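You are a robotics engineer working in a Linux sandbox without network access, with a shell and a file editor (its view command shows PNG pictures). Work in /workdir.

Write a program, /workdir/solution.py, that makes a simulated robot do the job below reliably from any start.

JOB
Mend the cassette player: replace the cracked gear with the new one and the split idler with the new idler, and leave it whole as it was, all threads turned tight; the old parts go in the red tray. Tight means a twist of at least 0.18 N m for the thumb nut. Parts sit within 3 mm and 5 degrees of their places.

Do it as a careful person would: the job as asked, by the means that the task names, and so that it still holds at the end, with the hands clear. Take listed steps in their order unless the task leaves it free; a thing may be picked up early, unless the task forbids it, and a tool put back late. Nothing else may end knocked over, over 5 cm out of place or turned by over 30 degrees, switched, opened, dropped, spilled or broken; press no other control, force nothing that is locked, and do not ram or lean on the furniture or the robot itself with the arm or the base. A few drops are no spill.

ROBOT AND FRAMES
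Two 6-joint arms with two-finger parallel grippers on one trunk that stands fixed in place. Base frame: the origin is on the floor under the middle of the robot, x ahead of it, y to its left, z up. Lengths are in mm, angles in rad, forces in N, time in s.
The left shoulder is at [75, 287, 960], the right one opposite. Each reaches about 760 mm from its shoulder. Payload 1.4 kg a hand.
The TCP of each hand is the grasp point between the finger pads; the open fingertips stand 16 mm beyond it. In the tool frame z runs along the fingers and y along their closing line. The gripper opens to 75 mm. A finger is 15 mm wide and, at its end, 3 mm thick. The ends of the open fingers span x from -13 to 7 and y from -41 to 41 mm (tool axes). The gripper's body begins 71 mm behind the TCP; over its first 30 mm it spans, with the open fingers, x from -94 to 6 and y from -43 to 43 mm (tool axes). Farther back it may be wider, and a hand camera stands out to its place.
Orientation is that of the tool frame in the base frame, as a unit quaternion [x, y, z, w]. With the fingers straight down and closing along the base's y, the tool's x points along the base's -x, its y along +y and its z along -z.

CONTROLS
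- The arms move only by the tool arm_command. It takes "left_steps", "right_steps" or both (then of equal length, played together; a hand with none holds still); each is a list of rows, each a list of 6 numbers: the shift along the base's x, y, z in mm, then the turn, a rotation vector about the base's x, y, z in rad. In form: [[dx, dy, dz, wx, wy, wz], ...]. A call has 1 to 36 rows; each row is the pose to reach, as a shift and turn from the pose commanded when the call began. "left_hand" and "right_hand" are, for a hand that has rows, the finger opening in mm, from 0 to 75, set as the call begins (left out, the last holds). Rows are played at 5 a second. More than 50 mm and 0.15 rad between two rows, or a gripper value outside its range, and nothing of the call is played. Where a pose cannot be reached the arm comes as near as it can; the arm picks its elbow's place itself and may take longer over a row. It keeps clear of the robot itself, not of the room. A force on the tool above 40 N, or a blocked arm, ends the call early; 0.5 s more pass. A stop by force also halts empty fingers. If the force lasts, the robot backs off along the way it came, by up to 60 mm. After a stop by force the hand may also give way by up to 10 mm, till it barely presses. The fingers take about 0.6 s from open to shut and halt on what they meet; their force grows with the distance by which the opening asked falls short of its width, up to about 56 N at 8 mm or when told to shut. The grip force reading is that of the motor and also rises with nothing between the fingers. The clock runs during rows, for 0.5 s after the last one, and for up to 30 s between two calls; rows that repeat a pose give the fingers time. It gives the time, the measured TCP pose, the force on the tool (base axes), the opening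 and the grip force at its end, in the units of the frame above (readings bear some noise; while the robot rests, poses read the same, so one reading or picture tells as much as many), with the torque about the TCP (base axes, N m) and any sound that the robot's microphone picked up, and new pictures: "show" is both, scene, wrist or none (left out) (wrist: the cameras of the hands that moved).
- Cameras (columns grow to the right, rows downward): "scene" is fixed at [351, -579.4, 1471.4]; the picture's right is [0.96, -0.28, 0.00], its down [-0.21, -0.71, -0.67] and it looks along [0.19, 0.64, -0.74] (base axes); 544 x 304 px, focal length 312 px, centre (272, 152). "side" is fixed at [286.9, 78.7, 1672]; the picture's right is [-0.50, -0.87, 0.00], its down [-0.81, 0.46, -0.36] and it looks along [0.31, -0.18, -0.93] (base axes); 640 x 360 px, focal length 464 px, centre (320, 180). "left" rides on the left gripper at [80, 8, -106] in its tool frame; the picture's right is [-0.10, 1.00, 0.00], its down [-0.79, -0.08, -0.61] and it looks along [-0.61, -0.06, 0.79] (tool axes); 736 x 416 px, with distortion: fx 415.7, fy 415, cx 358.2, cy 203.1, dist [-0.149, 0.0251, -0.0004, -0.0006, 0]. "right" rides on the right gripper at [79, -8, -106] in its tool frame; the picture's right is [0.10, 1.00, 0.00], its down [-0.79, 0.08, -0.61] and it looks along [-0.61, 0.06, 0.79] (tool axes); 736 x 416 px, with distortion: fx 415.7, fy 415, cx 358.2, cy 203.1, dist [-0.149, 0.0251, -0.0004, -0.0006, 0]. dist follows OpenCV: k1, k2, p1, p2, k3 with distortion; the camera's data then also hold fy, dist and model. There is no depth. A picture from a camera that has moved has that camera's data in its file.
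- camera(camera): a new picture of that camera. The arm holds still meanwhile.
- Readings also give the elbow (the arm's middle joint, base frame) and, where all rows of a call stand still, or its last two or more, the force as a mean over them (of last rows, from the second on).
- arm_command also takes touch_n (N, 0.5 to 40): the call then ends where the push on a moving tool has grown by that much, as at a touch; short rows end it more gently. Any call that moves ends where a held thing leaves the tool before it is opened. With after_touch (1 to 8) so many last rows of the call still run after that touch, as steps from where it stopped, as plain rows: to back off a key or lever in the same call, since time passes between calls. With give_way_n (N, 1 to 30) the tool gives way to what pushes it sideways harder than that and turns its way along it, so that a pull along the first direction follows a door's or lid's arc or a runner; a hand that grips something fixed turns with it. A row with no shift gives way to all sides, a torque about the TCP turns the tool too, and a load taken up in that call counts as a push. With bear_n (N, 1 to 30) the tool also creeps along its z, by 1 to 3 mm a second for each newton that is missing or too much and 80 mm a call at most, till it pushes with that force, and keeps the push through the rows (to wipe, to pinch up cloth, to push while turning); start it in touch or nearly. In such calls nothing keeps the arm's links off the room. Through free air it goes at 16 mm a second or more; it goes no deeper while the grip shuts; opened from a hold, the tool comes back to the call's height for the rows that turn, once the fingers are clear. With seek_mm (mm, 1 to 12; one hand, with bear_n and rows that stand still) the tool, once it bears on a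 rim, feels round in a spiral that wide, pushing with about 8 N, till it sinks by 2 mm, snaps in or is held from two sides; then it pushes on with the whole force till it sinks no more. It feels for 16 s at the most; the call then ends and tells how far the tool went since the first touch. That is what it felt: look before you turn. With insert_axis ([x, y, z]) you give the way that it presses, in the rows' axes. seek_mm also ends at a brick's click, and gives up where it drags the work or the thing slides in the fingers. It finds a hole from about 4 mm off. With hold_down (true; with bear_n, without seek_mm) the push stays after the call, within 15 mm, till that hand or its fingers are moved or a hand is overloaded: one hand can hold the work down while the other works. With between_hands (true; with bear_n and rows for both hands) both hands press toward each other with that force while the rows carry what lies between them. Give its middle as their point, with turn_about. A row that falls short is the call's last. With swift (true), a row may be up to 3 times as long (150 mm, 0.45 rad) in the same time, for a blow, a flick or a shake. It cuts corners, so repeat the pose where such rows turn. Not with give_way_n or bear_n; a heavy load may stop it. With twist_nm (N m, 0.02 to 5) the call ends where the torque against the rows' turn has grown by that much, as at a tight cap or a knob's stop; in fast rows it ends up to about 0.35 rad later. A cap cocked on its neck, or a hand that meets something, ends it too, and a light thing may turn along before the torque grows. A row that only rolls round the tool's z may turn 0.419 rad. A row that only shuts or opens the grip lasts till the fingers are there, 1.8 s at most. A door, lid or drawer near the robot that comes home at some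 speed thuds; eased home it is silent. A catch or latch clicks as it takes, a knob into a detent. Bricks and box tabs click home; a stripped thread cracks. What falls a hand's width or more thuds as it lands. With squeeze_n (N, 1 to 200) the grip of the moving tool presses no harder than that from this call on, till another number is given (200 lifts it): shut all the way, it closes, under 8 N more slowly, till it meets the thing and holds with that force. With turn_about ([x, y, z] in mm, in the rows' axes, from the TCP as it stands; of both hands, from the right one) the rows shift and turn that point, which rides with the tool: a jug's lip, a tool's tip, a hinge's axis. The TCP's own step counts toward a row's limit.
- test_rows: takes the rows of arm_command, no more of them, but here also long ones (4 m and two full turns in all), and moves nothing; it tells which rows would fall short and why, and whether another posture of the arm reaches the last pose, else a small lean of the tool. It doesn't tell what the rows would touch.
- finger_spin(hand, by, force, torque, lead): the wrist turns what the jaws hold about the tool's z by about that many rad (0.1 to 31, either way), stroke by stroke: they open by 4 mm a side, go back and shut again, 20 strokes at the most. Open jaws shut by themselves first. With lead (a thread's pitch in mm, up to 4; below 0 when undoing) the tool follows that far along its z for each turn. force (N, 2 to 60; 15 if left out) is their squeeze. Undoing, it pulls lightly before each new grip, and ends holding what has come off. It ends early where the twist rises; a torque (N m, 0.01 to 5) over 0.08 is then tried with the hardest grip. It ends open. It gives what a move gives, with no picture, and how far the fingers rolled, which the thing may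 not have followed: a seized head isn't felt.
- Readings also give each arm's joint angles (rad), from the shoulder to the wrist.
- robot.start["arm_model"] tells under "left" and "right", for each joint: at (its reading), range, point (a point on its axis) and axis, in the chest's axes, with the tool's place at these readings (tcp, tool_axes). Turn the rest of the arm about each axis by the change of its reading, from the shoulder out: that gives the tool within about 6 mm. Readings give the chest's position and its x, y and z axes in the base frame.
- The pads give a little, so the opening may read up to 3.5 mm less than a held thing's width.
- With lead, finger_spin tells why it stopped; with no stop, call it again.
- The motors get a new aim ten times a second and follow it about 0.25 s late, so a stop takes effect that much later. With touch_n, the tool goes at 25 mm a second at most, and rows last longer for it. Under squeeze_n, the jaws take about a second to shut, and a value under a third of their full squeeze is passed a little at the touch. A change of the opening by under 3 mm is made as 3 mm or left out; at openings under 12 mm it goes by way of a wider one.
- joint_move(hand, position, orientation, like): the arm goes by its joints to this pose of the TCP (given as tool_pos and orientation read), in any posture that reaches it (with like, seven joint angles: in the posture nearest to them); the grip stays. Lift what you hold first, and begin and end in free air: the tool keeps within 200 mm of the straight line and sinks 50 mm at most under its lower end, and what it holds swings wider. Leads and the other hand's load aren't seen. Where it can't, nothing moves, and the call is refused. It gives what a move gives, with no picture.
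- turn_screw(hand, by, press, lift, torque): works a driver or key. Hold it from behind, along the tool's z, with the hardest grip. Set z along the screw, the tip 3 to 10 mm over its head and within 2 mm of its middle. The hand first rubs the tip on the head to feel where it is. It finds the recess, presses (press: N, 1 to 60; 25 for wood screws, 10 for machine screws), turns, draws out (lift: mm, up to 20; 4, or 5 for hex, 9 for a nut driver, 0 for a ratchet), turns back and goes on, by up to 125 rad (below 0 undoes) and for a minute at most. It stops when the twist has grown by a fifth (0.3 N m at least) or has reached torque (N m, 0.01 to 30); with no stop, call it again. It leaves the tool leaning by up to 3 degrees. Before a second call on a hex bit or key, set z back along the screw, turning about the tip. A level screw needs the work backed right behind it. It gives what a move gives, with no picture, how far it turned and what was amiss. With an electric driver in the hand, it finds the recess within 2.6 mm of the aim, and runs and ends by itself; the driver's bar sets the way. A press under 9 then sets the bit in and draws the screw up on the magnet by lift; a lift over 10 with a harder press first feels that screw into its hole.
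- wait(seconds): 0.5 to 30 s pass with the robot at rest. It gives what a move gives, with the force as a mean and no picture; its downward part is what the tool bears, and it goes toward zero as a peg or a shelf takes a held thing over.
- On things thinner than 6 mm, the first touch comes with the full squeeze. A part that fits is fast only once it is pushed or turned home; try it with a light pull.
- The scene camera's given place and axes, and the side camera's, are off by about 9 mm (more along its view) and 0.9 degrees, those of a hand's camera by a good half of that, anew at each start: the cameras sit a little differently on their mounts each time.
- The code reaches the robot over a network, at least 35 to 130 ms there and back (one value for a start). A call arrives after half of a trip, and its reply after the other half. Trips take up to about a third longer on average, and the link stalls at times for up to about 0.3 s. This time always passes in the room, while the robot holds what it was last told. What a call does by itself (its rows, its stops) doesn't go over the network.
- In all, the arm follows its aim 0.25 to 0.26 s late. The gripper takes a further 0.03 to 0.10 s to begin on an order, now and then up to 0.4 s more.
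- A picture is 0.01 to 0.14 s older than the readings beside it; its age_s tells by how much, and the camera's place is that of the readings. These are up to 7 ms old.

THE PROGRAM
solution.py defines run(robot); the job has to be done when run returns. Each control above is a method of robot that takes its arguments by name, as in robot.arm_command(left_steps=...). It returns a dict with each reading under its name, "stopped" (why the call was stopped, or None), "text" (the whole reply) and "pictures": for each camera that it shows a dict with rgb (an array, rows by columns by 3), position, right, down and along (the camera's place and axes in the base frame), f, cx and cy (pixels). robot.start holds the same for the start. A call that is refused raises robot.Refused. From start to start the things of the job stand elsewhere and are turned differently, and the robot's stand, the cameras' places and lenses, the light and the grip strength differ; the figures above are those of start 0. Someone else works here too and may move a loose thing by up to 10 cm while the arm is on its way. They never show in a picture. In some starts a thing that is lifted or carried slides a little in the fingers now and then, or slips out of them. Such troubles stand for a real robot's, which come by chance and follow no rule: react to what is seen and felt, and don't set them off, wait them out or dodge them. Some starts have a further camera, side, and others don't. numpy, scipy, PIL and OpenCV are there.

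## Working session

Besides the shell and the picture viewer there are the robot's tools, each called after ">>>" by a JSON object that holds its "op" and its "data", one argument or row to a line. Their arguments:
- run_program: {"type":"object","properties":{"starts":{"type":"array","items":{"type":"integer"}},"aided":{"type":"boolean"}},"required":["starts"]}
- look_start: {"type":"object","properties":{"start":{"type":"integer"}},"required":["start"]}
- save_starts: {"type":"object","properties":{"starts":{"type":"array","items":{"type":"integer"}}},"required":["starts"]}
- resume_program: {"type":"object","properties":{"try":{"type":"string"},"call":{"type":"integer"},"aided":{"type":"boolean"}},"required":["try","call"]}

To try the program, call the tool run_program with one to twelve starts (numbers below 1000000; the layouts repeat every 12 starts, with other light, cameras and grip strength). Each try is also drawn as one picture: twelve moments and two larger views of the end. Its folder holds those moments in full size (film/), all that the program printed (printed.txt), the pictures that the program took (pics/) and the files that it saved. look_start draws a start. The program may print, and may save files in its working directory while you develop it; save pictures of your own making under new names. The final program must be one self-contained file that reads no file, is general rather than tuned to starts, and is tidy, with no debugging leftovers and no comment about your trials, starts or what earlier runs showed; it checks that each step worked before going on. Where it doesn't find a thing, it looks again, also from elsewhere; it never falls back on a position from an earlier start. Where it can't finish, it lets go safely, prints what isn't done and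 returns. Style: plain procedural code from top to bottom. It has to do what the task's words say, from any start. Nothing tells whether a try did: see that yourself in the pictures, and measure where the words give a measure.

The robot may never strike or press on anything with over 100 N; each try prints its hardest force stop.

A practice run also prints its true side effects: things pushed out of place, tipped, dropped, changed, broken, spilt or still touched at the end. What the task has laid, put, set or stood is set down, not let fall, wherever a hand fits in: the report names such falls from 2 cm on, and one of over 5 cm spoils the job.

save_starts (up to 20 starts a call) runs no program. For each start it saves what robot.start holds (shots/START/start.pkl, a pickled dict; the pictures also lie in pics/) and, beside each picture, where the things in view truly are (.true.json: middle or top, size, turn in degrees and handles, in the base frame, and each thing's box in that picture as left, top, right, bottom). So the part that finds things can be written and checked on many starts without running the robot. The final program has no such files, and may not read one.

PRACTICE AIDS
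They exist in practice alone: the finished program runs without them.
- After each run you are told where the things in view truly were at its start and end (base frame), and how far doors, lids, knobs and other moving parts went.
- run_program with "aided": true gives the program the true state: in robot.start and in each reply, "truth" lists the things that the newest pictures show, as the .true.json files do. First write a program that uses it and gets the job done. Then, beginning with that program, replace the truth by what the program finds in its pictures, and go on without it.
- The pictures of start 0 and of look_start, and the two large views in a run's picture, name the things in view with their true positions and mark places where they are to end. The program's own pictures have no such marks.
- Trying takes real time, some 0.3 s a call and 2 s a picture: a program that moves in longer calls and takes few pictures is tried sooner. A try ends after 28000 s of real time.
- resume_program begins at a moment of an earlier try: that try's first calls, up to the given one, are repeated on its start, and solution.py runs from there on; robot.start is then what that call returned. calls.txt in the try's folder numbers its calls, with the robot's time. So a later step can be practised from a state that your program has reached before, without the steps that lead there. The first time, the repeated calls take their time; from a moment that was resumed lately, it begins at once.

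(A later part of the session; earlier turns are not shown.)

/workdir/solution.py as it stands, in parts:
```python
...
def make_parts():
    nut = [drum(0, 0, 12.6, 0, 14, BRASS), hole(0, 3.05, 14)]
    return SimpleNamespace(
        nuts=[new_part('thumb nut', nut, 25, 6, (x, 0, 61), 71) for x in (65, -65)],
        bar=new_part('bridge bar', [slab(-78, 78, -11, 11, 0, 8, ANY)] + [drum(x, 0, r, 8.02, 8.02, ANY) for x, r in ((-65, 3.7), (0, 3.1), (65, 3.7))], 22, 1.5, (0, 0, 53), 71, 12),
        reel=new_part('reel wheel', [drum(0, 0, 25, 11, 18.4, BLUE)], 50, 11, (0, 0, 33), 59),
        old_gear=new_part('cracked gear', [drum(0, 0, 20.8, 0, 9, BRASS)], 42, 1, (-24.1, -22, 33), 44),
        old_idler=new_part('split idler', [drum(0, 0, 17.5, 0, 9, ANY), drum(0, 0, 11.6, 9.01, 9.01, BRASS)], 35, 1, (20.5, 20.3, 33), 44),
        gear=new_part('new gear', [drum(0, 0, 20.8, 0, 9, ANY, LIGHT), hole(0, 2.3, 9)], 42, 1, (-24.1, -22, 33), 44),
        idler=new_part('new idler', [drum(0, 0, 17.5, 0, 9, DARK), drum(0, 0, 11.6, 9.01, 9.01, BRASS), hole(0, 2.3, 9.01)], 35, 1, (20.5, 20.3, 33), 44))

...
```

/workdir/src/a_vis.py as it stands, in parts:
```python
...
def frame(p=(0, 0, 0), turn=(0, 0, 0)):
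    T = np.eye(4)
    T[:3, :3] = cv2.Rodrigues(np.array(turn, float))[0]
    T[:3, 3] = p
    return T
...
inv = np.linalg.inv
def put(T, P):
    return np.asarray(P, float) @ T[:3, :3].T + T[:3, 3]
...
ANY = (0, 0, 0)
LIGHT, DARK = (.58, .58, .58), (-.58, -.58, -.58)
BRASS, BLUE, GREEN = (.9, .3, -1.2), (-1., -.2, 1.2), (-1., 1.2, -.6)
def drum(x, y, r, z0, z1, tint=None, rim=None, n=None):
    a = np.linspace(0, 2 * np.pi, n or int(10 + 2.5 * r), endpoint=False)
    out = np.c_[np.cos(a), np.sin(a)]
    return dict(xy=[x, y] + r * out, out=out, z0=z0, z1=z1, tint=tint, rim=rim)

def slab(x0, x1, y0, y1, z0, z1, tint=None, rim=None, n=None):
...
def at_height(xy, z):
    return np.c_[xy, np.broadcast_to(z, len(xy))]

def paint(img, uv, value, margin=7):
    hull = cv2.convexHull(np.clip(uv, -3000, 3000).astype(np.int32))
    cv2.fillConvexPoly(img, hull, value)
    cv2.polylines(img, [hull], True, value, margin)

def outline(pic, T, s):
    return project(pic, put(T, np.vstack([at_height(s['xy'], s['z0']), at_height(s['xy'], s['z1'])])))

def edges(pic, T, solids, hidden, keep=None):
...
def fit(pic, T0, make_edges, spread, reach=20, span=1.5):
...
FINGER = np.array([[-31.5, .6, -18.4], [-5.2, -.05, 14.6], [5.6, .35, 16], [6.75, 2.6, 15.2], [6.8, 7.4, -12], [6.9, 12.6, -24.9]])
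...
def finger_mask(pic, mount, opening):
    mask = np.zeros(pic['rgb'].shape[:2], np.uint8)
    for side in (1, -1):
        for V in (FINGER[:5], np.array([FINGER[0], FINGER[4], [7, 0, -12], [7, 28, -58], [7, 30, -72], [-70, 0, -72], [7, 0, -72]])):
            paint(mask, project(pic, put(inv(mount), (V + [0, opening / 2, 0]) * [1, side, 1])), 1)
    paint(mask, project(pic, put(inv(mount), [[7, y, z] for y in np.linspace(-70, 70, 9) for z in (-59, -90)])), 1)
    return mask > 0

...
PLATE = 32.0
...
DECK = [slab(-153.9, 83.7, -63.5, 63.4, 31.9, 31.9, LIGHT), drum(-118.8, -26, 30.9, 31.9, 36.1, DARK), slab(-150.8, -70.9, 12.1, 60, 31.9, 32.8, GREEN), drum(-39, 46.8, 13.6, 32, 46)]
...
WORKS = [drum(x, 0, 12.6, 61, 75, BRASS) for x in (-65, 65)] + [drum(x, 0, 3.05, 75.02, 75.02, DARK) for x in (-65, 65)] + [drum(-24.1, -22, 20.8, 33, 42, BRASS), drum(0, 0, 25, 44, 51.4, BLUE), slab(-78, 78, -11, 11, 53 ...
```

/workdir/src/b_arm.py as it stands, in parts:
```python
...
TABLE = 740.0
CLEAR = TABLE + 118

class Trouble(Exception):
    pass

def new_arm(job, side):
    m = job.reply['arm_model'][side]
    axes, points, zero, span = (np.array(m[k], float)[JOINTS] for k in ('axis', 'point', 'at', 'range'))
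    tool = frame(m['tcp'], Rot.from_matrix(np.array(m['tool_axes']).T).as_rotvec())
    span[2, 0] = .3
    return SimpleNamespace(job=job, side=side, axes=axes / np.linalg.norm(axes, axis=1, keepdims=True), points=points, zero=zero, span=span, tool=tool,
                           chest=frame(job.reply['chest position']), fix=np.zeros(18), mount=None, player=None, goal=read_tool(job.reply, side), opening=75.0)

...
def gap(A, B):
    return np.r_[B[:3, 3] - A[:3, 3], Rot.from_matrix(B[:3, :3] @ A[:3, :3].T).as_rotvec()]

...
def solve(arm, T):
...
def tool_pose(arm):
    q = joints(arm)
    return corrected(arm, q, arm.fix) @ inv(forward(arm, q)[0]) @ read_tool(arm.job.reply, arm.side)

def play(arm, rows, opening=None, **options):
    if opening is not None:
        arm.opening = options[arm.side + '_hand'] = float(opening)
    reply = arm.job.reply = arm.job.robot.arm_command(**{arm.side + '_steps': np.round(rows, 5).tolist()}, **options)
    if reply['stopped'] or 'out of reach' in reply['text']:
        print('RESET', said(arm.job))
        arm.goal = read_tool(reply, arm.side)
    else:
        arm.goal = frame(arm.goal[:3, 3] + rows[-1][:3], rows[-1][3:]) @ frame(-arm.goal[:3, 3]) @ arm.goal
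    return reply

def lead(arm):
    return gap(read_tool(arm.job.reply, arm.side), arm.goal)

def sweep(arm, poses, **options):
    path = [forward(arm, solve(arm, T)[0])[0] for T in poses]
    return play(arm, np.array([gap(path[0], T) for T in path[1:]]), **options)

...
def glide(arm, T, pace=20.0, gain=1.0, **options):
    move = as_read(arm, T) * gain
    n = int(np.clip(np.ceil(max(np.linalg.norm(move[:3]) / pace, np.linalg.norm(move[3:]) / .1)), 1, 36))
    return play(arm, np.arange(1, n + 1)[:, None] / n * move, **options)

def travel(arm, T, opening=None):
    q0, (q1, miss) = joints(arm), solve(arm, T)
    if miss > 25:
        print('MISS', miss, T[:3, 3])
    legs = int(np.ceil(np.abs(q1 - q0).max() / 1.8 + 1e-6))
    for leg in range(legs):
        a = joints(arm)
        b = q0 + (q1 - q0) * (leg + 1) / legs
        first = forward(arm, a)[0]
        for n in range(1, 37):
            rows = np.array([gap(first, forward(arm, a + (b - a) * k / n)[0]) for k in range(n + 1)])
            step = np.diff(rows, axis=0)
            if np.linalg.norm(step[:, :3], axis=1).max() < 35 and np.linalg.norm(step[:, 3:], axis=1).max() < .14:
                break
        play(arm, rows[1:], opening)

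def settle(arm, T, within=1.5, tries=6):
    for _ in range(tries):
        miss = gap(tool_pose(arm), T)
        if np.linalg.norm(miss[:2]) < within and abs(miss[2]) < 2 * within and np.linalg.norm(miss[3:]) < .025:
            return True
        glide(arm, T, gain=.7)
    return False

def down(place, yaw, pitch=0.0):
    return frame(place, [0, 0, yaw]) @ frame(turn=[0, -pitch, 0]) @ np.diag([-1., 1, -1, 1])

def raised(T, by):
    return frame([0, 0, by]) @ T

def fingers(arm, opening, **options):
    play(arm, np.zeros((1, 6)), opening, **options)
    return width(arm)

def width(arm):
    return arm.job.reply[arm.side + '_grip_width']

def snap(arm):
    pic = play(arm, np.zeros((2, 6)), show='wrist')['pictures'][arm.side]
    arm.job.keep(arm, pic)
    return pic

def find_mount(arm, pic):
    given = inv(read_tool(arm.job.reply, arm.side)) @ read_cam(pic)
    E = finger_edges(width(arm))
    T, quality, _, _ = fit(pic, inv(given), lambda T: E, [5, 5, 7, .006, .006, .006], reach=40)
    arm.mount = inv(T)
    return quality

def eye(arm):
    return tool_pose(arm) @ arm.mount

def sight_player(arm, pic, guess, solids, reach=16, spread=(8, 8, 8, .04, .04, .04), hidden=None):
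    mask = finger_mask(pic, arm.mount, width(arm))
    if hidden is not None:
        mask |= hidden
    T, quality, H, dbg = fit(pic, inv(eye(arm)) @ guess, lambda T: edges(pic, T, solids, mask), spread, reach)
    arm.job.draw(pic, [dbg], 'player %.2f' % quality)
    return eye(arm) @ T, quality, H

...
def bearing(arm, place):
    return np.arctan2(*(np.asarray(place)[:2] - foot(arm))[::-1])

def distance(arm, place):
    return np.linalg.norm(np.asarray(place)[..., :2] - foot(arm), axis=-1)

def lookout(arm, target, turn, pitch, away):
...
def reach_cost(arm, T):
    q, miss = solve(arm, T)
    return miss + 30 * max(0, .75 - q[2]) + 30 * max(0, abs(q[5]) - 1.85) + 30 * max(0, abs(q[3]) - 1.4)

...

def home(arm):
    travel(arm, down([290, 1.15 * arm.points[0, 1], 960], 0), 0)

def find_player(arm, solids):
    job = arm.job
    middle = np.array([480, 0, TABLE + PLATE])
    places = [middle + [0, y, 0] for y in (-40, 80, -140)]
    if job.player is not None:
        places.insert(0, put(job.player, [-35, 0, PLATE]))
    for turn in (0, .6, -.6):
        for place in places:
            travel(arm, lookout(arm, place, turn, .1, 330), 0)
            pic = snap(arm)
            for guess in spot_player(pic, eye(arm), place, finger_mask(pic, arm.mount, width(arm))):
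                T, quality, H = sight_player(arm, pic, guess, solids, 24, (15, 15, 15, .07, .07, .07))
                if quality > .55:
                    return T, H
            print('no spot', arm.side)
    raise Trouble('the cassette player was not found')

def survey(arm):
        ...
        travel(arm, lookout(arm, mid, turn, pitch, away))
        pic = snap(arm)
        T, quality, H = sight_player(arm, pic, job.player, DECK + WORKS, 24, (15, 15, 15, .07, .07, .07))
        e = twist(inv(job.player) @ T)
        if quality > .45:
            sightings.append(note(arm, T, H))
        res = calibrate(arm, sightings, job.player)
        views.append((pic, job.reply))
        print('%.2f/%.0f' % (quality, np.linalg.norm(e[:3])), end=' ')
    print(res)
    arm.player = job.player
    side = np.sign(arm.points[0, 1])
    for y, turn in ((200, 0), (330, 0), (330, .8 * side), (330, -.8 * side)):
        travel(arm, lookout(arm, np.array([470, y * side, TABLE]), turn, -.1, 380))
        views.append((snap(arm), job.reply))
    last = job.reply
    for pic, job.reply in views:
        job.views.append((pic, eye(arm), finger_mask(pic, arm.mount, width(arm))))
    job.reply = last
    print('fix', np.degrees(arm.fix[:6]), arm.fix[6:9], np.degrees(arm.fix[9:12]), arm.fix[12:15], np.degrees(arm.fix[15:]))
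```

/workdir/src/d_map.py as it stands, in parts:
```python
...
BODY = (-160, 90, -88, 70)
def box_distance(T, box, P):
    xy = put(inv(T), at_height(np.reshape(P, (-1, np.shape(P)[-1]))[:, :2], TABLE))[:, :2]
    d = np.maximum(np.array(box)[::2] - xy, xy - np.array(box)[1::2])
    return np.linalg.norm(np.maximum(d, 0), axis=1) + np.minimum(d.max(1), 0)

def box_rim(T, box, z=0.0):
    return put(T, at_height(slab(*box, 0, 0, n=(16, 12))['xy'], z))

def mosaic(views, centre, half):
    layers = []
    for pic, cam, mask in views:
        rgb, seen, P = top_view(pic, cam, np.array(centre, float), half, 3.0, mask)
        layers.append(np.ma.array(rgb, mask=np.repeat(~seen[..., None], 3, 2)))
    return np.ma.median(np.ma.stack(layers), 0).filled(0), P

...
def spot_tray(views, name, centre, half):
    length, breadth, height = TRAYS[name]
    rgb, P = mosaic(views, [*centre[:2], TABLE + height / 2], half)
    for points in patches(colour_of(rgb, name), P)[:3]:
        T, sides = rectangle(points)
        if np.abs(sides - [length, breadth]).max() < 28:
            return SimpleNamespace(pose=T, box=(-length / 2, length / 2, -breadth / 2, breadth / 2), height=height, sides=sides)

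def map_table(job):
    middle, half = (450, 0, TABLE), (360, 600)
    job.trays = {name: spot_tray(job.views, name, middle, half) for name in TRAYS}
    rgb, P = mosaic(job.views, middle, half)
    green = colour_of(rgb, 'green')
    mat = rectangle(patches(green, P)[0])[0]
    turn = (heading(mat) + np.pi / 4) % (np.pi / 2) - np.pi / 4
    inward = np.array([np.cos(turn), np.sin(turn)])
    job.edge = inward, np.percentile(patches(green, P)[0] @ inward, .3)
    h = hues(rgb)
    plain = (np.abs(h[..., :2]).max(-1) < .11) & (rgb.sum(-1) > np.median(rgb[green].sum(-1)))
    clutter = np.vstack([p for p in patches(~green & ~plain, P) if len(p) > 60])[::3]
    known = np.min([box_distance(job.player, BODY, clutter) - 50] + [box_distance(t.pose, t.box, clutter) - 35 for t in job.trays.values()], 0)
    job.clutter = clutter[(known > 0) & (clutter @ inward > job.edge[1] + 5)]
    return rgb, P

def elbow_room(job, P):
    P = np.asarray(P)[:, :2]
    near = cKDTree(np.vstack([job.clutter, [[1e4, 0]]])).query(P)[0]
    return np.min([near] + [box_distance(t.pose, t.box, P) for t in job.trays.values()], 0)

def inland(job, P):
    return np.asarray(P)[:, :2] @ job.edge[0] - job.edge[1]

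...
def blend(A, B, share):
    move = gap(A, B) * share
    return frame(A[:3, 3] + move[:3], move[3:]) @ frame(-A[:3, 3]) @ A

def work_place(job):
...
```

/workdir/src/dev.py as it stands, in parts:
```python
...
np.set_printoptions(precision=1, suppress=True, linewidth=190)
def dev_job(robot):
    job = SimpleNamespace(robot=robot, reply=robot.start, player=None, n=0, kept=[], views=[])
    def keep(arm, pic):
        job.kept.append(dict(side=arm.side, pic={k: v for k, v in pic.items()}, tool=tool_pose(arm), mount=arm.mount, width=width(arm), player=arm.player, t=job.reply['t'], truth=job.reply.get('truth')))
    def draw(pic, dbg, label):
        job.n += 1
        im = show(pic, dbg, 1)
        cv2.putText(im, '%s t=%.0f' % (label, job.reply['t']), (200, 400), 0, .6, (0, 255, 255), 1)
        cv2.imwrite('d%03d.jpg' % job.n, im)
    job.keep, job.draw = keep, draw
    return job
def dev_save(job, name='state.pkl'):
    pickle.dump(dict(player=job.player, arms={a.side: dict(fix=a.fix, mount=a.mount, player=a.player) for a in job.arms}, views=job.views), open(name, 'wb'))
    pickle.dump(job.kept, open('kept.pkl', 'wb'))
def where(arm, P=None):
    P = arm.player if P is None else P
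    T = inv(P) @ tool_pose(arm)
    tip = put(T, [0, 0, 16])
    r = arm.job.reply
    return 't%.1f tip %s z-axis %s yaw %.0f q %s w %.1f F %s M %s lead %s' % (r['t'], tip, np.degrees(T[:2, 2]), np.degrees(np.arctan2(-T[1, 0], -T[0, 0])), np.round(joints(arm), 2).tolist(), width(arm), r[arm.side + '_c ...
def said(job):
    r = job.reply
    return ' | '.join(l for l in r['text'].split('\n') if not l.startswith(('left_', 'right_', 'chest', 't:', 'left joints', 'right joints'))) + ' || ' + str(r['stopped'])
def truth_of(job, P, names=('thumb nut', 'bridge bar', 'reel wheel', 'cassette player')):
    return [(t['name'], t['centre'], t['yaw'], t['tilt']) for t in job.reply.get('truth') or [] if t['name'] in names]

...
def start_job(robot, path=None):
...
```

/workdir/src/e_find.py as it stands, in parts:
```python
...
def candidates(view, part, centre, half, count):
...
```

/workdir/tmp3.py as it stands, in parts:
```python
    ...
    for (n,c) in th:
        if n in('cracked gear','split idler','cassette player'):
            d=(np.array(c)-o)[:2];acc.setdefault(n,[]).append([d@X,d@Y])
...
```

```bash
cd /workdir && python3 - <<'E'
import re
s=open('src/b_arm.py').read()
s=s.replace('''class Trouble(Exception):
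    pass
''','''class Trouble(Exception):
    pass

class Missing(Exception):
    pass
''')
s=s.replace("opening=75.0)","opening=75.0, part=None, held=None, out=True)")
s=s.replace('''        print('RESET', said(arm.job))
''','''        log('RESET', said(arm.job))  # dev
''')
s=s.replace('''@ frame(-arm.goal[:3, 3]) @ arm.goal
    return reply
''','''@ frame(-arm.goal[:3, 3]) @ arm.goal
    if arm.part and width(arm) < arm.part.size - 6:
        raise Missing(arm.part)
    return reply
''')
s=s.replace('''        print('MISS', miss, T[:3, 3])''','''        log('MISS', miss, T[:3, 3])  # dev''')
s=s.replace('''def settle(arm, T, within=1.5, tries=6):
    for _ in range(tries):
        miss = gap(tool_pose(arm), T)
        if np.linalg.norm(miss[:2]) < within and abs(miss[2]) < 2 * within and np.linalg.norm(miss[3:]) < .025:
            return True
''','''def settle(arm, T, within=1.5, tries=6, points=((0, 0, 16),)):
    for _ in range(tries):
        miss = put(T, points) - put(tool_pose(arm), points)
        if np.linalg.norm(miss[:, :2], axis=1).max() < within and abs(miss[:, 2].mean()) < max(2, 1.5 * within) and np.linalg.norm(gap(tool_pose(arm), T)[3:]) < .025:
            return True
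''')
s=s.replace('''def home(arm):
    travel(arm, down([290, 1.15 * arm.points[0, 1], 960], 0), 0)
''','''def home(arm):
    if arm.out:
        travel(arm, down([290, 1.15 * arm.points[0, 1], 960], 0), 0)
    arm.out = False

def use(arm):
    for other in arm.job.arms:
        if other is not arm:
            home(other)
    arm.out = True
''')
s=s.replace("print('no spot', arm.side)","log('no spot', arm.side)  # dev")
s=s.replace("        print('%.2f/%.0f' % (quality, np.linalg.norm(e[:3])), end=' ')\n","        log('survey %.2f/%.0f' % (quality, np.linalg.norm(e[:3])))  # dev\n")
s=s.replace("    print(res)\n","    log(res)  # dev\n").replace("    print('fix',","    log('fix',")
s=s.replace('''    job = arm.job
    T, H = find_player(arm, DECK + WORKS)''','''    job = arm.job
    use(arm)
    T, H = find_player(arm, DECK + WORKS)''')
open('src/b_arm.py','w').write(s)
E
cat > src/c_task.py <<'E'

def new_part(name, solids, size, grip, seat, pin, along=0.0, fitted=True):
    return SimpleNamespace(name=name, solids=solids, size=size, grip=grip, seat=frame(seat), pin=pin, along=along, up=0.0, fitted=fitted, place=None, wrong=[])

def face(x, r, z, tint, n=None):
    return drum(x, 0, r, z + .02, z + .02, tint, n=n)

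def make_parts(job):
    nut = [drum(0, 0, 12.6, 0, 14, BRASS), face(0, 3.05, 14, DARK, 16)]
    job.nuts = [new_part('thumb nut', nut, 25, 6.5, (x, 0, 61), 71) for x in (65, -65)]
    job.bar = new_part('bridge bar', [slab(-78, 78, -11, 11, 0, 8, ANY)] + [face(x, r, 8, ANY) for x, r in ((-65, 3.7), (0, 3.1), (65, 3.7))], 22, 1.5, (0, 0, 53), 71, 14)
    job.reel = new_part('reel wheel', [drum(0, 0, 25, 11, 18.4, BLUE)], 50, 11, (0, 0, 33), 59)
    job.old = [new_part('cracked gear', [drum(0, 0, 20.8, 0, 9, BRASS)], 42, 1, (-24.1, -22, 33), 45.5),
               new_part('split idler', [drum(0, 0, 17.5, 0, 9, ANY), face(0, 11.6, 9, BRASS)], 35, 1, (20.5, 20.3, 33), 45.5)]
    job.new = [new_part('new gear', [drum(0, 0, 20.8, 0, 9), face(0, 20.8, 9, ANY), face(0, 2.3, 9.1, DARK, 16)], 42, 1, (-24.1, -22, 33), 45.5, fitted=False),
               new_part('new idler', [drum(0, 0, 17.5, 0, 9, DARK), face(0, 11.6, 9, BRASS), face(0, 2.3, 9.1, DARK, 16)], 35, 1, (20.5, 20.3, 33), 45.5, fitted=False)]
    job.parts = job.nuts + [job.bar, job.reel] + job.old + job.new

def moved(solids, T):
    return [dict(s, xy=s['xy'] @ T[:2, :2].T + T[:2, 3], out=s['out'] @ T[:2, :2].T, z0=s['z0'] + T[2, 3], z1=s['z1'] + T[2, 3]) for s in solids]

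def heading(T):
    return np.arctan2(T[1, 0], T[0, 0])

def spun(T, angle):
    return T @ frame(turn=[0, 0, angle])

def player_solids(job):
    return DECK + [s for p in job.parts if p.fitted for s in moved(p.solids, raised(p.seat, p.up))]

def pose_of(arm, part):
    return arm.player @ raised(part.seat, part.up) if part.fitted else part.place

def spine(part, T):
    return put(T, [[x, 0, part.solids[0]['z1']] for x in (np.linspace(-68, 68, 9) if part.along else [0])])

def lying(job, but):
    return [p for p in job.parts if p is not but and (p.fitted or p.place is not None)]

def see_player(arm, pic):
    hidden = np.zeros(pic['rgb'].shape[:2], np.uint8)
    for s in arm.part.solids if arm.part else []:
        paint(hidden, outline(pic, inv(arm.mount) @ arm.held, s), 1, 15)
    solids = player_solids(arm.job)
    T, quality, _ = sight_player(arm, pic, arm.player, solids, 12, (4, 4, 3, .01, .01, .02), hidden > 0)
    if quality < .6:
        wide = sight_player(arm, pic, arm.player, solids, 40, (12, 12, 4, .02, .02, .06), hidden > 0)
        if wide[1] > quality + .03:
            T, quality, _ = wide
    log('   look %.2f' % quality, gap(arm.player, T) * DEG)  # dev
    if quality < .42:
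        raise Missing(None)
    arm.player = T

def look(arm):
    pic = snap(arm)
    see_player(arm, pic)
    return pic

def fit_part(view, part, guess, spread, reach):
    pic, cam, mask = view
    T, quality, H, dbg = fit(pic, inv(cam) @ guess, lambda T: edges(pic, T, part.solids, mask), spread, reach)
    DEV.draw(pic, [dbg], '%s %.2f' % (part.name, quality))  # dev
    return cam @ T, quality

def view_of(arm, pic):
    return pic, eye(arm), finger_mask(pic, arm.mount, width(arm))

def see_part(arm, pic, part, guess, spread, reaches=(10, 30)):
    view = view_of(arm, pic)
    T, quality = max((fit_part(view, part, guess, spread, reach) for reach in reaches), key=lambda f: f[1])
    log('   see %s %.2f' % (part.name, quality), gap(guess, T) * DEG)  # dev
    if quality < .42:
        raise Missing(part)
    return T

def high(T):
    return raised(T, max(CLEAR - T[2, 3], 15))

def strain(arm, T):
    cost = 0
    for pose in (T, high(T)):
        q, miss = solve(arm, pose)
        cost += 3 * miss + 20 * max(0, .75 - q[2]) + 60 * max(0, abs(q[5]) - 1.8) + 30 * max(0, abs(q[3]) - 1.4) + .15 * q[5] ** 2
    return cost

def obstacles(arm, part):
    job = arm.job
    groups = [(put(arm.player, [[0, 0, 59], [-24.1, -22, 45], [20.5, 20.3, 45]]), 2), (put(arm.player, [[65, 0, 71], [-65, 0, 71]]), 6),
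              (put(arm.player, [[-39, 46.8, 50]]), 14), (box_rim(arm.player, BODY, 30), 2), (at_height(job.clutter, TABLE + 80), 3)]
    groups += [(box_rim(t.pose, np.array(t.box) - 3 * np.sign(t.box), t.height), 4) for t in job.trays.values()]
    groups += [(spine(p, pose_of(arm, p)), p.size / 2) for p in lying(job, part)]
    return np.vstack([np.c_[P, np.full(len(P), r)] for P, r in groups])

def crowding(T, opening, around):
    finger = np.array([[4, 1.5, 15, 2], [-4, 1.5, 15, 2], [-12, 2, 5, 2], [4, 2.5, 5, 3], [-20, 2, -4, 3], [3, 4, -4, 4], [-28, 3, -17, 4], [0, 6, -20, 6]]) + [0, opening / 2, 0, 0]
    hand = np.vstack([finger, finger * [1, -1, 1, 1], [[85, 0, -100, 25], [-60, 0, -100, 30]]])
    P = put(T, hand[:, :3])
    room = np.maximum(np.linalg.norm(P[:, None, :2] - around[:, :2], axis=2) - around[:, 3], P[:, None, 2] - around[:, 2] + 2) - hand[:, 3:]
    return max(0, 10 - room.min()) ** 2 / 8

def holding(part, pitch):
    return down([-part.along, 0, part.grip + 5.4 * np.sin(pitch)], 0, pitch) @ frame([0, 0, -16])

def best_spin(arm, part, place, hold, around):
    spins = (0, np.pi) if part.along else bearing(arm, place[:2, 3]) - heading(place) + np.arange(-1.8, 1.81, .15)
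    return min(((strain(arm, spun(place, a) @ hold) + crowding(spun(place, a) @ hold, part.size + 12, around), a) for a in spins))

def rise(arm, pace=12):
    glide(arm, high(tool_pose(arm)), pace)

def relax(arm):
    move = -lead(arm) + [0, 0, 1, 0, 0, 0]
    n = int(np.linalg.norm(move[:3]) / 6) + 1
    play(arm, np.arange(1, n + 1)[:, None] / n * move)

def touch_down(arm, T, depth):
    """Step down over T until the hand stops following; False if it sinks depth below T without touching."""
    while (z := tool_pose(arm)[2, 3]) > T[2, 3] - depth:
        glide(arm, raised(blend(tool_pose(arm), raised(T, z - T[2, 3]), .5), -4), 2.1)
        if z - tool_pose(arm)[2, 3] < 1.2 and lead(arm)[2] < -5.5:
            return True
    return False

def grip(arm, part, squeeze):
    if abs(fingers(arm, 0, squeeze_n=squeeze) - part.size + 1) > 3:
        log('bad grip', part.name, where(arm))  # dev
        raise Missing(part)

def let_go(arm, part):
    relax(arm)
    arm.part = None
    fingers(arm, part.size + 12)

LYING = (6, 6, 1.5, .004, .004, .08)
FLAT = (4, 4, .1, .003, .003, .05)

def take(arm, part, goal, pitches=np.arange(0, .65, .1)):
    use(arm)
    around = obstacles(arm, part)
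    place = pose_of(arm, part)
    options = [(best_spin(arm, part, place, holding(part, p), around), best_spin(arm, part, goal, holding(part, p), around)[0] + 10 * p, p) for p in pitches]
    (cost, spin), _, pitch = min(options, key=lambda o: o[0][0] + o[1])
    log('take', part.name, arm.side, 'pitch %.1f cost %.1f d %.0f yaw %.1f' % (pitch, cost, distance(arm, place[:2, 3]), (heading(place) + spin - bearing(arm, place[:2, 3]) + np.pi) % (2 * np.pi) - np.pi))  # dev
    hold, place = holding(part, pitch), spun(place, spin)
    travel(arm, high(place @ hold), part.size + 14)
    for hover in (40, 20):
        glide(arm, raised(place @ hold, hover), 15)
        if part.fitted:
            pic = look(arm)
            place = spun(pose_of(arm, part), spin)
            see_part(arm, pic, part, place, FLAT, [6])
        else:
            place = part.place = see_part(arm, snap(arm), part, place, LYING)
    settle(arm, raised(place @ hold, 14), 1.3)
    if not part.fitted:
        felt = touch_down(arm, raised(place @ hold, -part.grip), 10)
        floor = put(tool_pose(arm), FINGER[1:3] * [1, 0, 1])[:, 2].min()
        log('   floor', felt, floor - place[2, 3], floor - TABLE, lead(arm)[:3])  # dev
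        if not felt or floor > place[2, 3] + 7:
            raise Missing(part)
        place = raised(place, floor - place[2, 3])
        relax(arm)
    if part.fitted or part.grip > 3:
        settle(arm, place @ hold, 1.3)
    grip(arm, part, 25)
    if part.fitted:
        pic = look(arm)
        place = spun(pose_of(arm, part), spin)
    else:
        pic = snap(arm)
    arm.held = inv(tool_pose(arm)) @ see_part(arm, pic, part, place, FLAT)
    log('   held', arm.held[:3, 3], where(arm))  # dev
    lift_off(arm, part)

def lift_off(arm, part):
    climb = 12 + (part.pin - part.seat[2, 3] - part.up) * part.fitted
    part.place = tool_pose(arm) @ arm.held
    arm.part, part.fitted, part.up = part, False, 0.0
    glide(arm, raised(tool_pose(arm), climb), 4)
    rise(arm)

def see_held(arm, pic, depth=.1):
    guess = tool_pose(arm) @ arm.held
    arm.held = inv(tool_pose(arm)) @ see_part(arm, pic, arm.part, guess, (2, 2, depth, .02, .02, .03), (6, 16))

def carry_over(arm, place):
    part = arm.part
    place = spun(place, best_spin(arm, part, place, inv(arm.held), obstacles(arm, part))[1])
    travel(arm, high(place @ inv(arm.held)))
    return place

def lay(arm, place):
    part = arm.part
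    T = carry_over(arm, place) @ inv(arm.held)
    see_held(arm, snap(arm))
    glide(arm, raised(T, 14), 15)
    settle(arm, raised(T, 10), 2.5)
    felt = touch_down(arm, T, 12)
    part.place = tool_pose(arm) @ arm.held
    part.place = frame(part.place[:3, 3], [0, 0, heading(part.place)])
    log('lay', part.name, felt, gap(place, part.place)[:3], lead(arm)[:3], part.place[:3, 3])  # dev
    let_go(arm, part)
    rise(arm)

def thread_on(arm, depth):
    """Bring the held part down over its pin until it has slid on by depth."""
    part = arm.part
    seat = inv(arm.player) @ carry_over(arm, arm.player @ part.seat)
    holes = [[-65, 0, 0], [65, 0, 0]] if part.along else [[0, 0, 0]]
    def aim(above, aside=(0, 0)):
        return arm.player @ frame([*aside, part.pin + above - seat[2, 3]]) @ seat @ inv(arm.held)
    def offset():
        return put(inv(arm.player) @ tool_pose(arm) @ arm.held, holes) - put(raised(seat, part.pin - seat[2, 3]), holes)
    glide(arm, aim(22), 12)
    see_held(arm, look(arm))
    glide(arm, aim(6), 6)
    for attempt in range(14):
        see_held(arm, look(arm))
        aside = .55 * np.sqrt(attempt) * np.array([np.cos(2.4 * attempt), np.sin(2.4 * attempt)]) * (attempt > 1)
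        settle(arm, aim(3, aside), .5, 8, put(arm.held, holes))
        log('   hover', attempt, offset().ravel(), aside, lead(arm)[:3])  # dev
        stuck = touch_down(arm, aim(0, aside), depth)
        log('   down ', stuck, offset().ravel(), lead(arm)[:3])  # dev
        if not stuck:
            return aim(seat[2, 3] - part.pin)
        if abs(offset()[:, 2].mean()) < 3:
            arm.held = inv(tool_pose(arm)) @ raised(tool_pose(arm) @ arm.held, -offset()[:, 2].mean())
        see_held(arm, look(arm))
        log('   missed', offset().ravel())  # dev
        relax(arm)
        glide(arm, aim(4), 3)
    raise Trouble('the %s would not go on' % part.name)

def fit_on(arm):
    part = arm.part
    T = thread_on(arm, 6)
    touch_down(arm, raised(tool_pose(arm), T[2, 3] - tool_pose(arm)[2, 3]), 6)
    log('   seated', (inv(arm.player @ part.seat) @ tool_pose(arm) @ arm.held)[:3, 3], lead(arm)[:3])  # dev
    let_go(arm, part)
    glide(arm, raised(tool_pose(arm), 28), 6)
    part.fitted = True
    see_part(arm, look(arm), part, arm.player @ part.seat, (.2, .2, 5, .02, .02, .003))
    rise(arm)

STROKE = 3.0

def swing(arm, nut, by, lift=0.0):
    centre, T = pose_of(arm, nut)[:3, 3], tool_pose(arm)
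    sweep(arm, [frame(centre + [0, 0, lift * s], [0, 0, by * s]) @ frame(-centre) @ T for s in np.linspace(0, 1, int(abs(by) / .125) + 2)])

def on_nut(arm, nut, turn):
    centre = pose_of(arm, nut)[:3, 3]
    return frame(centre, [0, 0, bearing(arm, centre) + turn]) @ holding(nut, 0)

def reach_nut(arm, nut, turn):
    use(arm)
    travel(arm, high(on_nut(arm, nut, turn)), 42)
    glide(arm, raised(on_nut(arm, nut, turn), 30), 15)
    look(arm)
    settle(arm, raised(on_nut(arm, nut, turn), 13), 2)

def unscrew(arm, nut):
    reach_nut(arm, nut, -STROKE / 2)
    for stroke in range(24):
        look(arm)
        settle(arm, on_nut(arm, nut, -STROKE / 2), 1.3)
        grip(arm, nut, 30)
        start = tool_pose(arm)
        arm.held = inv(start) @ pose_of(arm, nut)
        swing(arm, nut, STROKE, 8)
        if tool_pose(arm)[2, 3] - start[2, 3] > 2.5:
            play(arm, np.array([[0, 0, 3, 0, 0, 0], [0, 0, 6, 0, 0, 0.]]))
        log('   undo', stroke, 'rise %.1f' % (tool_pose(arm)[2, 3] - start[2, 3]), where(arm))  # dev
        if tool_pose(arm)[2, 3] - start[2, 3] > 6:
            return lift_off(arm, nut)
        nut.up = min(6, nut.up + STROKE / (2 * np.pi))
        relax(arm)
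        fingers(arm, 42)
        swing(arm, nut, -STROKE)
    raise Trouble('a thumb nut would not come off')

def screw_on(arm):
    nut = arm.part
    T = thread_on(arm, 2.5)
    touch_down(arm, tool_pose(arm), 6)
    log('   nut on', (inv(arm.player @ nut.seat) @ tool_pose(arm) @ arm.held)[:3, 3], lead(arm)[:3])  # dev
    nut.fitted, nut.up = True, 6.0
    turn = (heading(tool_pose(arm)) - bearing(arm, T[:2, 3])) % (2 * np.pi) - np.pi
    swing(arm, nut, -STROKE / 2 - turn)
    log('   first', turn, (inv(arm.player @ nut.seat) @ tool_pose(arm) @ arm.held)[:3, 3], where(arm))  # dev
    for stroke in range(16):
        relax(arm)
        arm.part = None
        fingers(arm, 42)
        swing(arm, nut, STROKE)
        pic = look(arm)
        T = see_part(arm, pic, nut, pose_of(arm, nut), (.3, .3, 3, .003, .003, .003))
        settle(arm, on_nut(arm, nut, STROKE / 2), 1.3)
        grip(arm, nut, 12)
        start = tool_pose(arm)
        swing(arm, nut, -STROKE, -.5)
        log('   do up', stroke, 'up %.1f seen %.1f sink %.1f' % (nut.up, (inv(arm.player @ nut.seat) @ T)[2, 3], tool_pose(arm)[2, 3] - start[2, 3]), arm.job.reply[arm.side + '_ft_torque'][2], where(arm), truth_of(arm.job, None, ('thumb nut',)))  # dev
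        nut.up = max(0, nut.up - STROKE / (2 * np.pi))
    relax(arm)
    fingers(arm, 42)
    rise(arm)
E
cat > src/f_job.py <<'E'

def free_spot(job, part, arms, tray=None):
    x, y = np.meshgrid(np.arange(220, 700, 6.), np.arange(-600, 600, 6.))
    P = np.c_[x.ravel(), y.ravel()]
    P = P[np.max([distance(arm, P) for arm in arms], 0) < 640]
    far = np.array([distance(arm, P) for arm in arms])
    effort = (np.maximum(0, far - 430) ** 2 / 200 + np.maximum(0, 300 - far) / 2).sum(0) + .05 * np.linalg.norm(P - job.player[:2, 3], axis=1)
    others = [(spine(p, p.place)[:, :2], p.size / 2) for p in lying(job, part) if not p.fitted]
    best = []
    for yaw in np.arange(0, np.pi, np.pi / 8) if part.along else [0]:
        room = np.full(len(P), 1e3)
        for end in spine(part, frame(turn=[0, 0, yaw]))[::2, :2]:
            Q = P + end
            limits = [-box_distance(tray.pose, tray.box, Q) - 8] if tray else [elbow_room(job, Q), box_distance(job.player, BODY, Q), inland(job, Q) + 5, 450 - np.linalg.norm(Q - job.mat, axis=1)]
            limits += [cKDTree(points).query(Q)[0] - r for points, r in others]
            room = np.minimum(room, np.min(limits, 0) - part.size / 2)
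        cost = effort + np.maximum(0, 35 - room) ** 2 / 15 + 30 * np.maximum(0, 7 - room)
        best.append((cost.min(), yaw, P[cost.argmin()], room[cost.argmin()]))
    cost, yaw, xy, room = min(best, key=lambda b: b[0])
    log('spot', part.name, xy, 'yaw %.1f room %.0f cost %.0f' % (yaw, room, cost), [int(distance(a, xy)) for a in arms])  # dev
    return frame([*xy, TABLE + (4 if tray else 0)], [0, 0, yaw])

def support(job, xy):
    if box_distance(job.player, (-160, 90, -70, 70), xy)[0] < 0:
        return TABLE + PLATE
    if box_distance(job.player, BODY, xy)[0] < 0:
        return TABLE + 26
    return TABLE + 4 * any(box_distance(t.pose, t.box, xy)[0] < 0 for t in job.trays.values())

def pick_out(job, views, part, centre, half):
    known = np.array([(job.player @ p.seat if p.fitted else p.place)[:2, 3] for p in lying(job, part) if not p.along] + part.wrong + [[1e4, 0]])
    found = []
    for view in views:
        for level in (TABLE + 2, TABLE + PLATE - 1):
            for score, T in candidates(view, part, [*centre[:2], level], half, 5):
                floor = support(job, T[:2, 3])
                if score > .3 and abs(floor - level) < 10 and np.linalg.norm(known - T[:2, 3], axis=1).min() > 15:
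                    found.append(fit_part(view, part, raised(T, floor - level), (4, 4, 2, .004, .004, .05), 6))
    T, quality = max(found, key=lambda f: f[1], default=(None, 0))
    log('pick out', part.name, '%.2f' % quality, None if T is None else T[:3, 3])  # dev
    return T if quality > .58 else None

def nearest_arm(job, T):
    return min(job.arms, key=lambda arm: distance(arm, T[:2, 3]))

def search(job, part, centre):
    for shift in ((0, 0), (-110, 0), (110, 0), (0, 200), (0, -200)):
        target = np.array([*(centre[:2] + shift), TABLE])
        arm = nearest_arm(job, frame(target))
        use(arm)
        for turn in (0, .9, -.9):
            travel(arm, lookout(arm, target, turn, -.1, 340), 0)
            part.place = pick_out(job, [view_of(arm, snap(arm))], part, target, 180)
            if part.place is not None:
                return
    raise Trouble('the %s was not found' % part.name)

def fetch(arm, part, goal, upright=False):
    job = arm.job
    if not part.fitted and distance(arm, part.place[:2, 3]) > (490 if upright else 545):
        helper = nearest_arm(job, part.place)
        spot = free_spot(job, part, [helper, arm])
        take(helper, part, spot)
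        lay(helper, spot)
    take(arm, part, goal, *[[0]] * upright)

def park(job, part):
    arm = nearest_arm(job, job.player @ part.seat) if part in job.nuts else job.right
    spot = free_spot(job, part, [arm])
    if part in job.nuts:
        unscrew(arm, part)
    else:
        take(arm, part, spot)
    lay(arm, spot)

def scrap(job, part):
    spot = free_spot(job, part, [job.right], job.trays['red'])
    fetch(job.right, part, spot)
    lay(job.right, spot)

def mount(job, part):
    goal = job.player @ part.seat
    arm = job.right
    if part in job.nuts:
        arm = nearest_arm(job, goal)
    elif max(distance(job.left, T[:2, 3]) for T in (goal, part.place)) < 530 and nearest_arm(job, part.place) is job.left:
        arm = job.left
    fetch(arm, part, goal, part in job.nuts)
    if part in job.nuts:
        screw_on(arm)
    else:
        fit_on(arm)

def apart(A, B):
    move = gap(A, B)
    return np.linalg.norm(move[:2]) + 150 * abs(move[5])

def shift_player(job, target):
    def hold(yaw, pitch):
        return down([-33, 0, 50], yaw, pitch) @ frame([0, 0, -16])
    def cost(arm, yaw, pitch):
        return sum(reach_cost(arm, raised(blend(job.player, target, s) @ hold(yaw, pitch), up)) for s in (0, .5, 1) for up in (0, 50)) + 8 * abs(pitch)
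    if apart(job.player, target) < 10:
        return
    arm, yaw, pitch = min(((a, y, p) for a in job.arms for y in (0, np.pi) for p in np.arange(-.1, .45, .1)), key=lambda o: cost(*o))
    log('shift', arm.side, yaw, pitch, cost(arm, yaw, pitch), gap(job.player, target) * DEG)  # dev
    G = hold(yaw, pitch)
    use(arm)
    travel(arm, high(arm.player @ G), 40)
    glide(arm, raised(arm.player @ G, 38), 15)
    look(arm)
    settle(arm, raised(arm.player @ G, 28), 1.5)
    glide(arm, raised(arm.player @ G, 8), 8)
    look(arm)
    settle(arm, arm.player @ G, 1.5)
    grip(arm, job.bar, 45)
    held = inv(tool_pose(arm)) @ arm.player
    play(arm, np.linspace(0, 1, 7)[1:, None] * [0, 0, 24, 0, 0, 0])
    for _ in range(12):
        pic = snap(arm)
        arm.player = tool_pose(arm) @ held
        see_player(arm, pic)
        here, held = level(arm.player), inv(tool_pose(arm)) @ arm.player
        log('  drag', gap(arm.player, target) * DEG, 'lead', lead(arm) * DEG)  # dev
        if apart(here, target) < 8:
            break
        move = gap(here, target)
        share = 1 / max(1, np.linalg.norm(move[:2]) / 45, abs(move[5]) / .25)
        sweep(arm, [blend(here, target, share * s) @ inv(here) @ tool_pose(arm) for s in np.linspace(0, 1, 9)])
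    relax(arm)
    fingers(arm, 40)
    rise(arm)
    look(arm)
    job.player = level(arm.player)
    for each in job.arms:
        each.player = job.player

def run(robot):
    job = start_job(robot)
    job.left, job.right = job.arms
    make_parts(job)
    for arm in job.arms:
        log('mount %.2f' % find_mount(arm, robot.start['pictures'][arm.side]))
    try:
        survey(job.right)
        survey(job.left)
        map_table(job)
        for part in job.new:
            part.place = pick_out(job, job.views[-4:], part, job.trays['blue'].pose[:3, 3], 180)
        start = job.player
        shift_player(job, work_place(job))
        for part in job.nuts + [job.bar, job.reel]:
            park(job, part)
        for old, new in zip(job.old, job.new):
            scrap(job, old)
            mount(job, new)
        for part in [job.reel, job.bar] + job.nuts:
            mount(job, part)
        shift_player(job, start)
        for arm in job.arms:
            home(arm)
    finally:
        dev_save(job)
E
python3 - <<'E'
s=open('/workdir/src/d_map.py').read()
s=s.replace('''        layers.append(np.ma.array(rgb, mask=np.repeat(~seen[..., None], 3, 2)))
''','''        seen &= np.linalg.norm(P[..., :2] - cam[:2, 3], axis=2) < slant * (cam[2, 3] - centre[2])
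        layers.append(np.ma.array(rgb, mask=np.repeat(~seen[..., None], 3, 2)))
''').replace("def mosaic(views, centre, half):","def mosaic(views, centre, half, slant=9.0):")
s=s.replace("mosaic(views, [*centre[:2], TABLE + height / 2], half)","mosaic(views, [*centre[:2], TABLE + height], half, 1.0)")
s=s.replace("    inward = np.array","    job.mat = mat[:2, 3]\n    inward = np.array")
s=s.replace("slab(*box, 0, 0, n=(16, 12))","slab(*box, 0, 0, n=(32, 24))")
open('/workdir/src/d_map.py','w').write(s)
s=open('/workdir/src/dev.py').read()
s=s.replace("def dev_job(robot):","""DEG = np.array([1, 1, 1, 57.3, 57.3, 57.3])
DEV = SimpleNamespace(draw=lambda *a: None, job=None)
def log(*a):
    if DEV.job is None:
        return print(*a)
    with open('log.txt', 'a') as f:
        print('%4.0f #%d' % (DEV.job.reply['t'], DEV.job.n), *a, file=f)
def dev_job(robot):""").replace("    job.keep, job.draw = keep, draw\n","    job.keep, job.draw = keep, draw\n    DEV.draw, DEV.job = draw, job\n")
s=s.replace("pic={k: v for k, v in pic.items()}","n=job.n, pic={k: (cv2.imencode('.png', v)[1] if k == 'rgb' else v) for k, v in pic.items()}")
s=s.replace("truth=job.reply.get('truth')))","truth=job.reply.get('truth'), held=arm.held, part=arm.part and arm.part.name, parts=[(p.name, p.fitted, p.up, p.place) for p in job.parts]))")
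open('/workdir/src/dev.py','w').write(s)
E
cat > b.sh <<'E'
#!/bin/bash
/workdir/build.sh a_vis.py b_arm.py c_task.py d_map.py e_find.py dev.py f_job.py
E
chmod +x b.sh; ./b.sh && python3 t_map.py 016 | cut -c1-100
```

```text
runs/016_start0/state.pkl [array([166.1, 135.5]), array([236.4, 172.9])] [-60.   20.    0.    0.    
runs/016_start1/state.pkl [array([159.7, 128.7]), array([234., 171.])] [-90.   0.   0.   0.   0.  -0
runs/016_start10/state.pkl [array([166. , 132.5]), array([235.1, 168.6])] [0. 0. 0. 0. 0. 0.] [410, 
runs/016_start11/state.pkl [array([160.2, 130.5]), array([238.2, 172.5])] [0. 0. 0. 0. 0. 0.] [410, 
runs/016_start2/state.pkl [array([165. , 130.9]), array([235.7, 172.8])] [-20. -20.   0.   0.   0.  
runs/016_start3/state.pkl [array([161.3, 132.5]), array([240.2, 172.3])] [-60.   0.   0.   0.   0.  
runs/016_start4/state.pkl [array([163.1, 135. ]), array([226. , 173.5])] [0. 0. 0. 0. 0. 0.] [422, 4
runs/016_start5/state.pkl [array([162., 132.]), array([239.4, 173.1])] [-20. -10.   0.   0.   0.  -0
runs/016_start6/state.pkl [array([164.5, 131.7]), array([237., 171.])] [-120.   -70.     0.     0.  
runs/016_start7/state.pkl [array([163.4, 131.3]), array([235. , 171.8])] [-50. -40.   0.   0.   0.  
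runs/016_start8/state.pkl [array([164.2, 143.4]), array([234., 168.])] [-130.  -10.    0.    0.    0
runs/016_start9/state.pkl [array([138.5, 118.2]), array([239.1, 169.2])] [-50.  -20.    0.    0.    
```

>>> {"op": "run_program", "data": {
  "starts": [10],
  "aided": true
}}

```text
start 10: the program crashed; ended at 304 s after 152 calls; force stops 0; side effects: deck nut1 is still touched; picture: runs/017_start10/film.png
truly, at the start (base frame, mm): cassette player middle [461.0, -96.0, 776.0], turned -94.0 degrees; gear middle [457.0, 150.0, 748.0], turned -88.0 degrees; idler middle [558.0, 154.0, 748.0], turned -137.0 degrees; reel wheel middle [468.0, -131.0, 782.0], turned -94.0 degrees; bridge bar middle [468.0, -131.0, 797.0], turned -94.0 degrees; thumb nut middle [472.0, -66.0, 808.0], turned -94.0 degrees; thumb nut middle [463.0, -196.0, 808.0], turned -94.0 degrees; cracked gear middle [447.0, -106.0, 777.0], turned -94.0 degrees; split idler middle [487.0, -153.0, 777.0], turned -94.0 degrees; deck scrap top [526.0, -333.0, 744.0], turned -93.0 degrees; blue tray middle [521.0, 173.0, 746.0], turned -88.0 degrees; red tray middle [526.0, -333.0, 752.0], turned -93.0 degrees
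truly, at the end (base frame, mm): cassette player middle [461.0, -96.0, 776.0], turned -94.0 degrees; gear middle [457.0, 150.0, 748.0], turned -88.0 degrees; idler middle [558.0, 154.0, 748.0], turned -137.0 degrees; reel wheel middle [468.0, -131.0, 782.0], turned -94.0 degrees; bridge bar middle [468.0, -131.0, 797.0], turned -94.0 degrees; thumb nut middle [472.0, -66.0, 808.0], turned -94.0 degrees; thumb nut middle [395.0, -262.0, 847.0], turned -129.0 degrees; cracked gear middle [447.0, -106.0, 777.0], turned -94.0 degrees; split idler middle [487.0, -153.0, 777.0], turned -94.0 degrees; deck scrap top [526.0, -333.0, 744.0], turned -93.0 degrees; red tray middle [526.0, -333.0, 752.0], turned -93.0 degrees; blue tray middle [521.0, 173.0, 746.0], turned -88.0 degrees; orange t-shirt middle [641.0, 433.0, 781.0], its own corners (two of the hem, then the upper outer ends) [[640.0, 422.0, 783.0], [648.0, 426.0, 745.0], [660.0, 493.0, 745.0], [698.0, 390.0, 745.0]], the middle of its top edge [702.0, 438.0, 746.0], 17% lying open; yellow tub middle [660.0, -592.0, 762.0], turned -90.0 degrees; teal tray middle [650.0, 440.0, 746.0], turned -90.0 degrees
. ],
       [-12.3,  -2.9],
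       [-11.7,  -4.7],
       [-10.8,  -6.4],
       [ -9.7,  -8. ],
       [ -8.4,  -9.4],
       [ -6.8, -10.6],
       [ -5.2, -11.5],
       [ -3.3, -12.1],
       [ -1.4, -12.5],
       [  0.5, -12.6],
       [  2.4, -12.4],
       [  4.3, -11.9],
       [  6. , -11.1],
       [  7.6, -10. ],
       [  9.1,  -8.7],
       [ 10.3,  -7.2],
       [ 11.3,  -5.6],
       [ 12. ,  -3.8],
       [ 12.5,  -1.9]]), 'out': array([[ 1. ,  0. ],
       [ 1. ,  0.2],
       [ 1. ,  0.3],
       [ 0.9,  0.4],
       [ 0.8,  0.6],
       [ 0.7,  0.7],
       [ 0.6,  0.8],
       [ 0.5,  0.9],
       [ 0.3,  0.9],
       [ 0.2,  1. ],
       [ 0. ,  1. ],
       [-0.1,  1. ],
       [-0.3,  1. ],
       [-0.4,  0.9],
       [-0.5,  0.8],
       [-0.7,  0.7],
       [-0.8,  0.6],
       [-0.9,  0.5],
       [-0.9,  0.4],
       [-1. ,  0.2],
       [-1. ,  0.1],
       [-1. , -0.1],
       [-1. , -0.2],
       [-0.9, -0.4],
       [-0.9, -0.5],
       [-0.8, -0.6],
       [-0.7, -0.7],
       [-0.5, -0.8],
       [-0.4, -0.9],
       [-0.3, -1. ],
       [-0.1, -1. ],
       [ 0. , -1. ],
       [ 0.2, -1. ],
       [ 0.3, -0.9],
       [ 0.5, -0.9],
       [ 0.6, -0.8],
       [ 0.7, -0.7],
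       [ 0.8, -0.6],
       [ 0.9, -0.4],
       [ 1. , -0.3],
       [ 1. , -0.2]]), 'z0': 0, 'z1': 14, 'tint': (0.9, 0.3, -1.2), 'rim': None}, {'xy': array([[ 3. ,  0. ],
       [ 2.8,  1.2],
       [ 2.2,  2.2],
       [ 1.2,  2.8],
       [ 0. ,  3. ],
       [-1.2,  2.8],
       [-2.2,  2.2],
       [-2.8,  1.2],
       [-3. ,  0. ],
       [-2.8, -1.2],
       [-2.2, -2.2],
       [-1.2, -2.8],
       [-0. , -3. ],
       [ 1.2, -2.8],
       [ 2.2, -2.2],
       [ 2.8, -1.2]]), 'out': array([[ 1. ,  0. ],
       [ 0.9,  0.4],
       [ 0.7,  0.7],
       [ 0.4,  0.9],
       [ 0. ,  1. ],
       [-0.4,  0.9],
       [-0.7,  0.7],
       [-0.9,  0.4],
       [-1. ,  0. ],
       [-0.9, -0.4],
       [-0.7, -0.7],
       [-0.4, -0.9],
       [-0. , -1. ],
       [ 0.4, -0.9],
       [ 0.7, -0.7],
       [ 0.9, -0.4]]), 'z0': 14.02, 'z1': 14.02, 'tint': (-0.58, -0.58, -0.58), 'rim': None}], size=25, grip=6.5, seat=array([[ 1.,  0.,  0., 65.],
       [ 0.,  1.,  0.,  0.],
       [ 0.,  0.,  1., 61.],
       [ 0.,  0.,  0.,  1.]]), pin=71, along=0.0, up=0.0, fitted=False, place=array([[   0.3,   -1. ,    0. ,  447.1],
       [   1. ,    0.3,    0. , -185.5],
       [  -0. ,    0. ,    1. ,  818. ],
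       [   0. ,    0. ,    0. ,    1. ]]), wrong=[])
```

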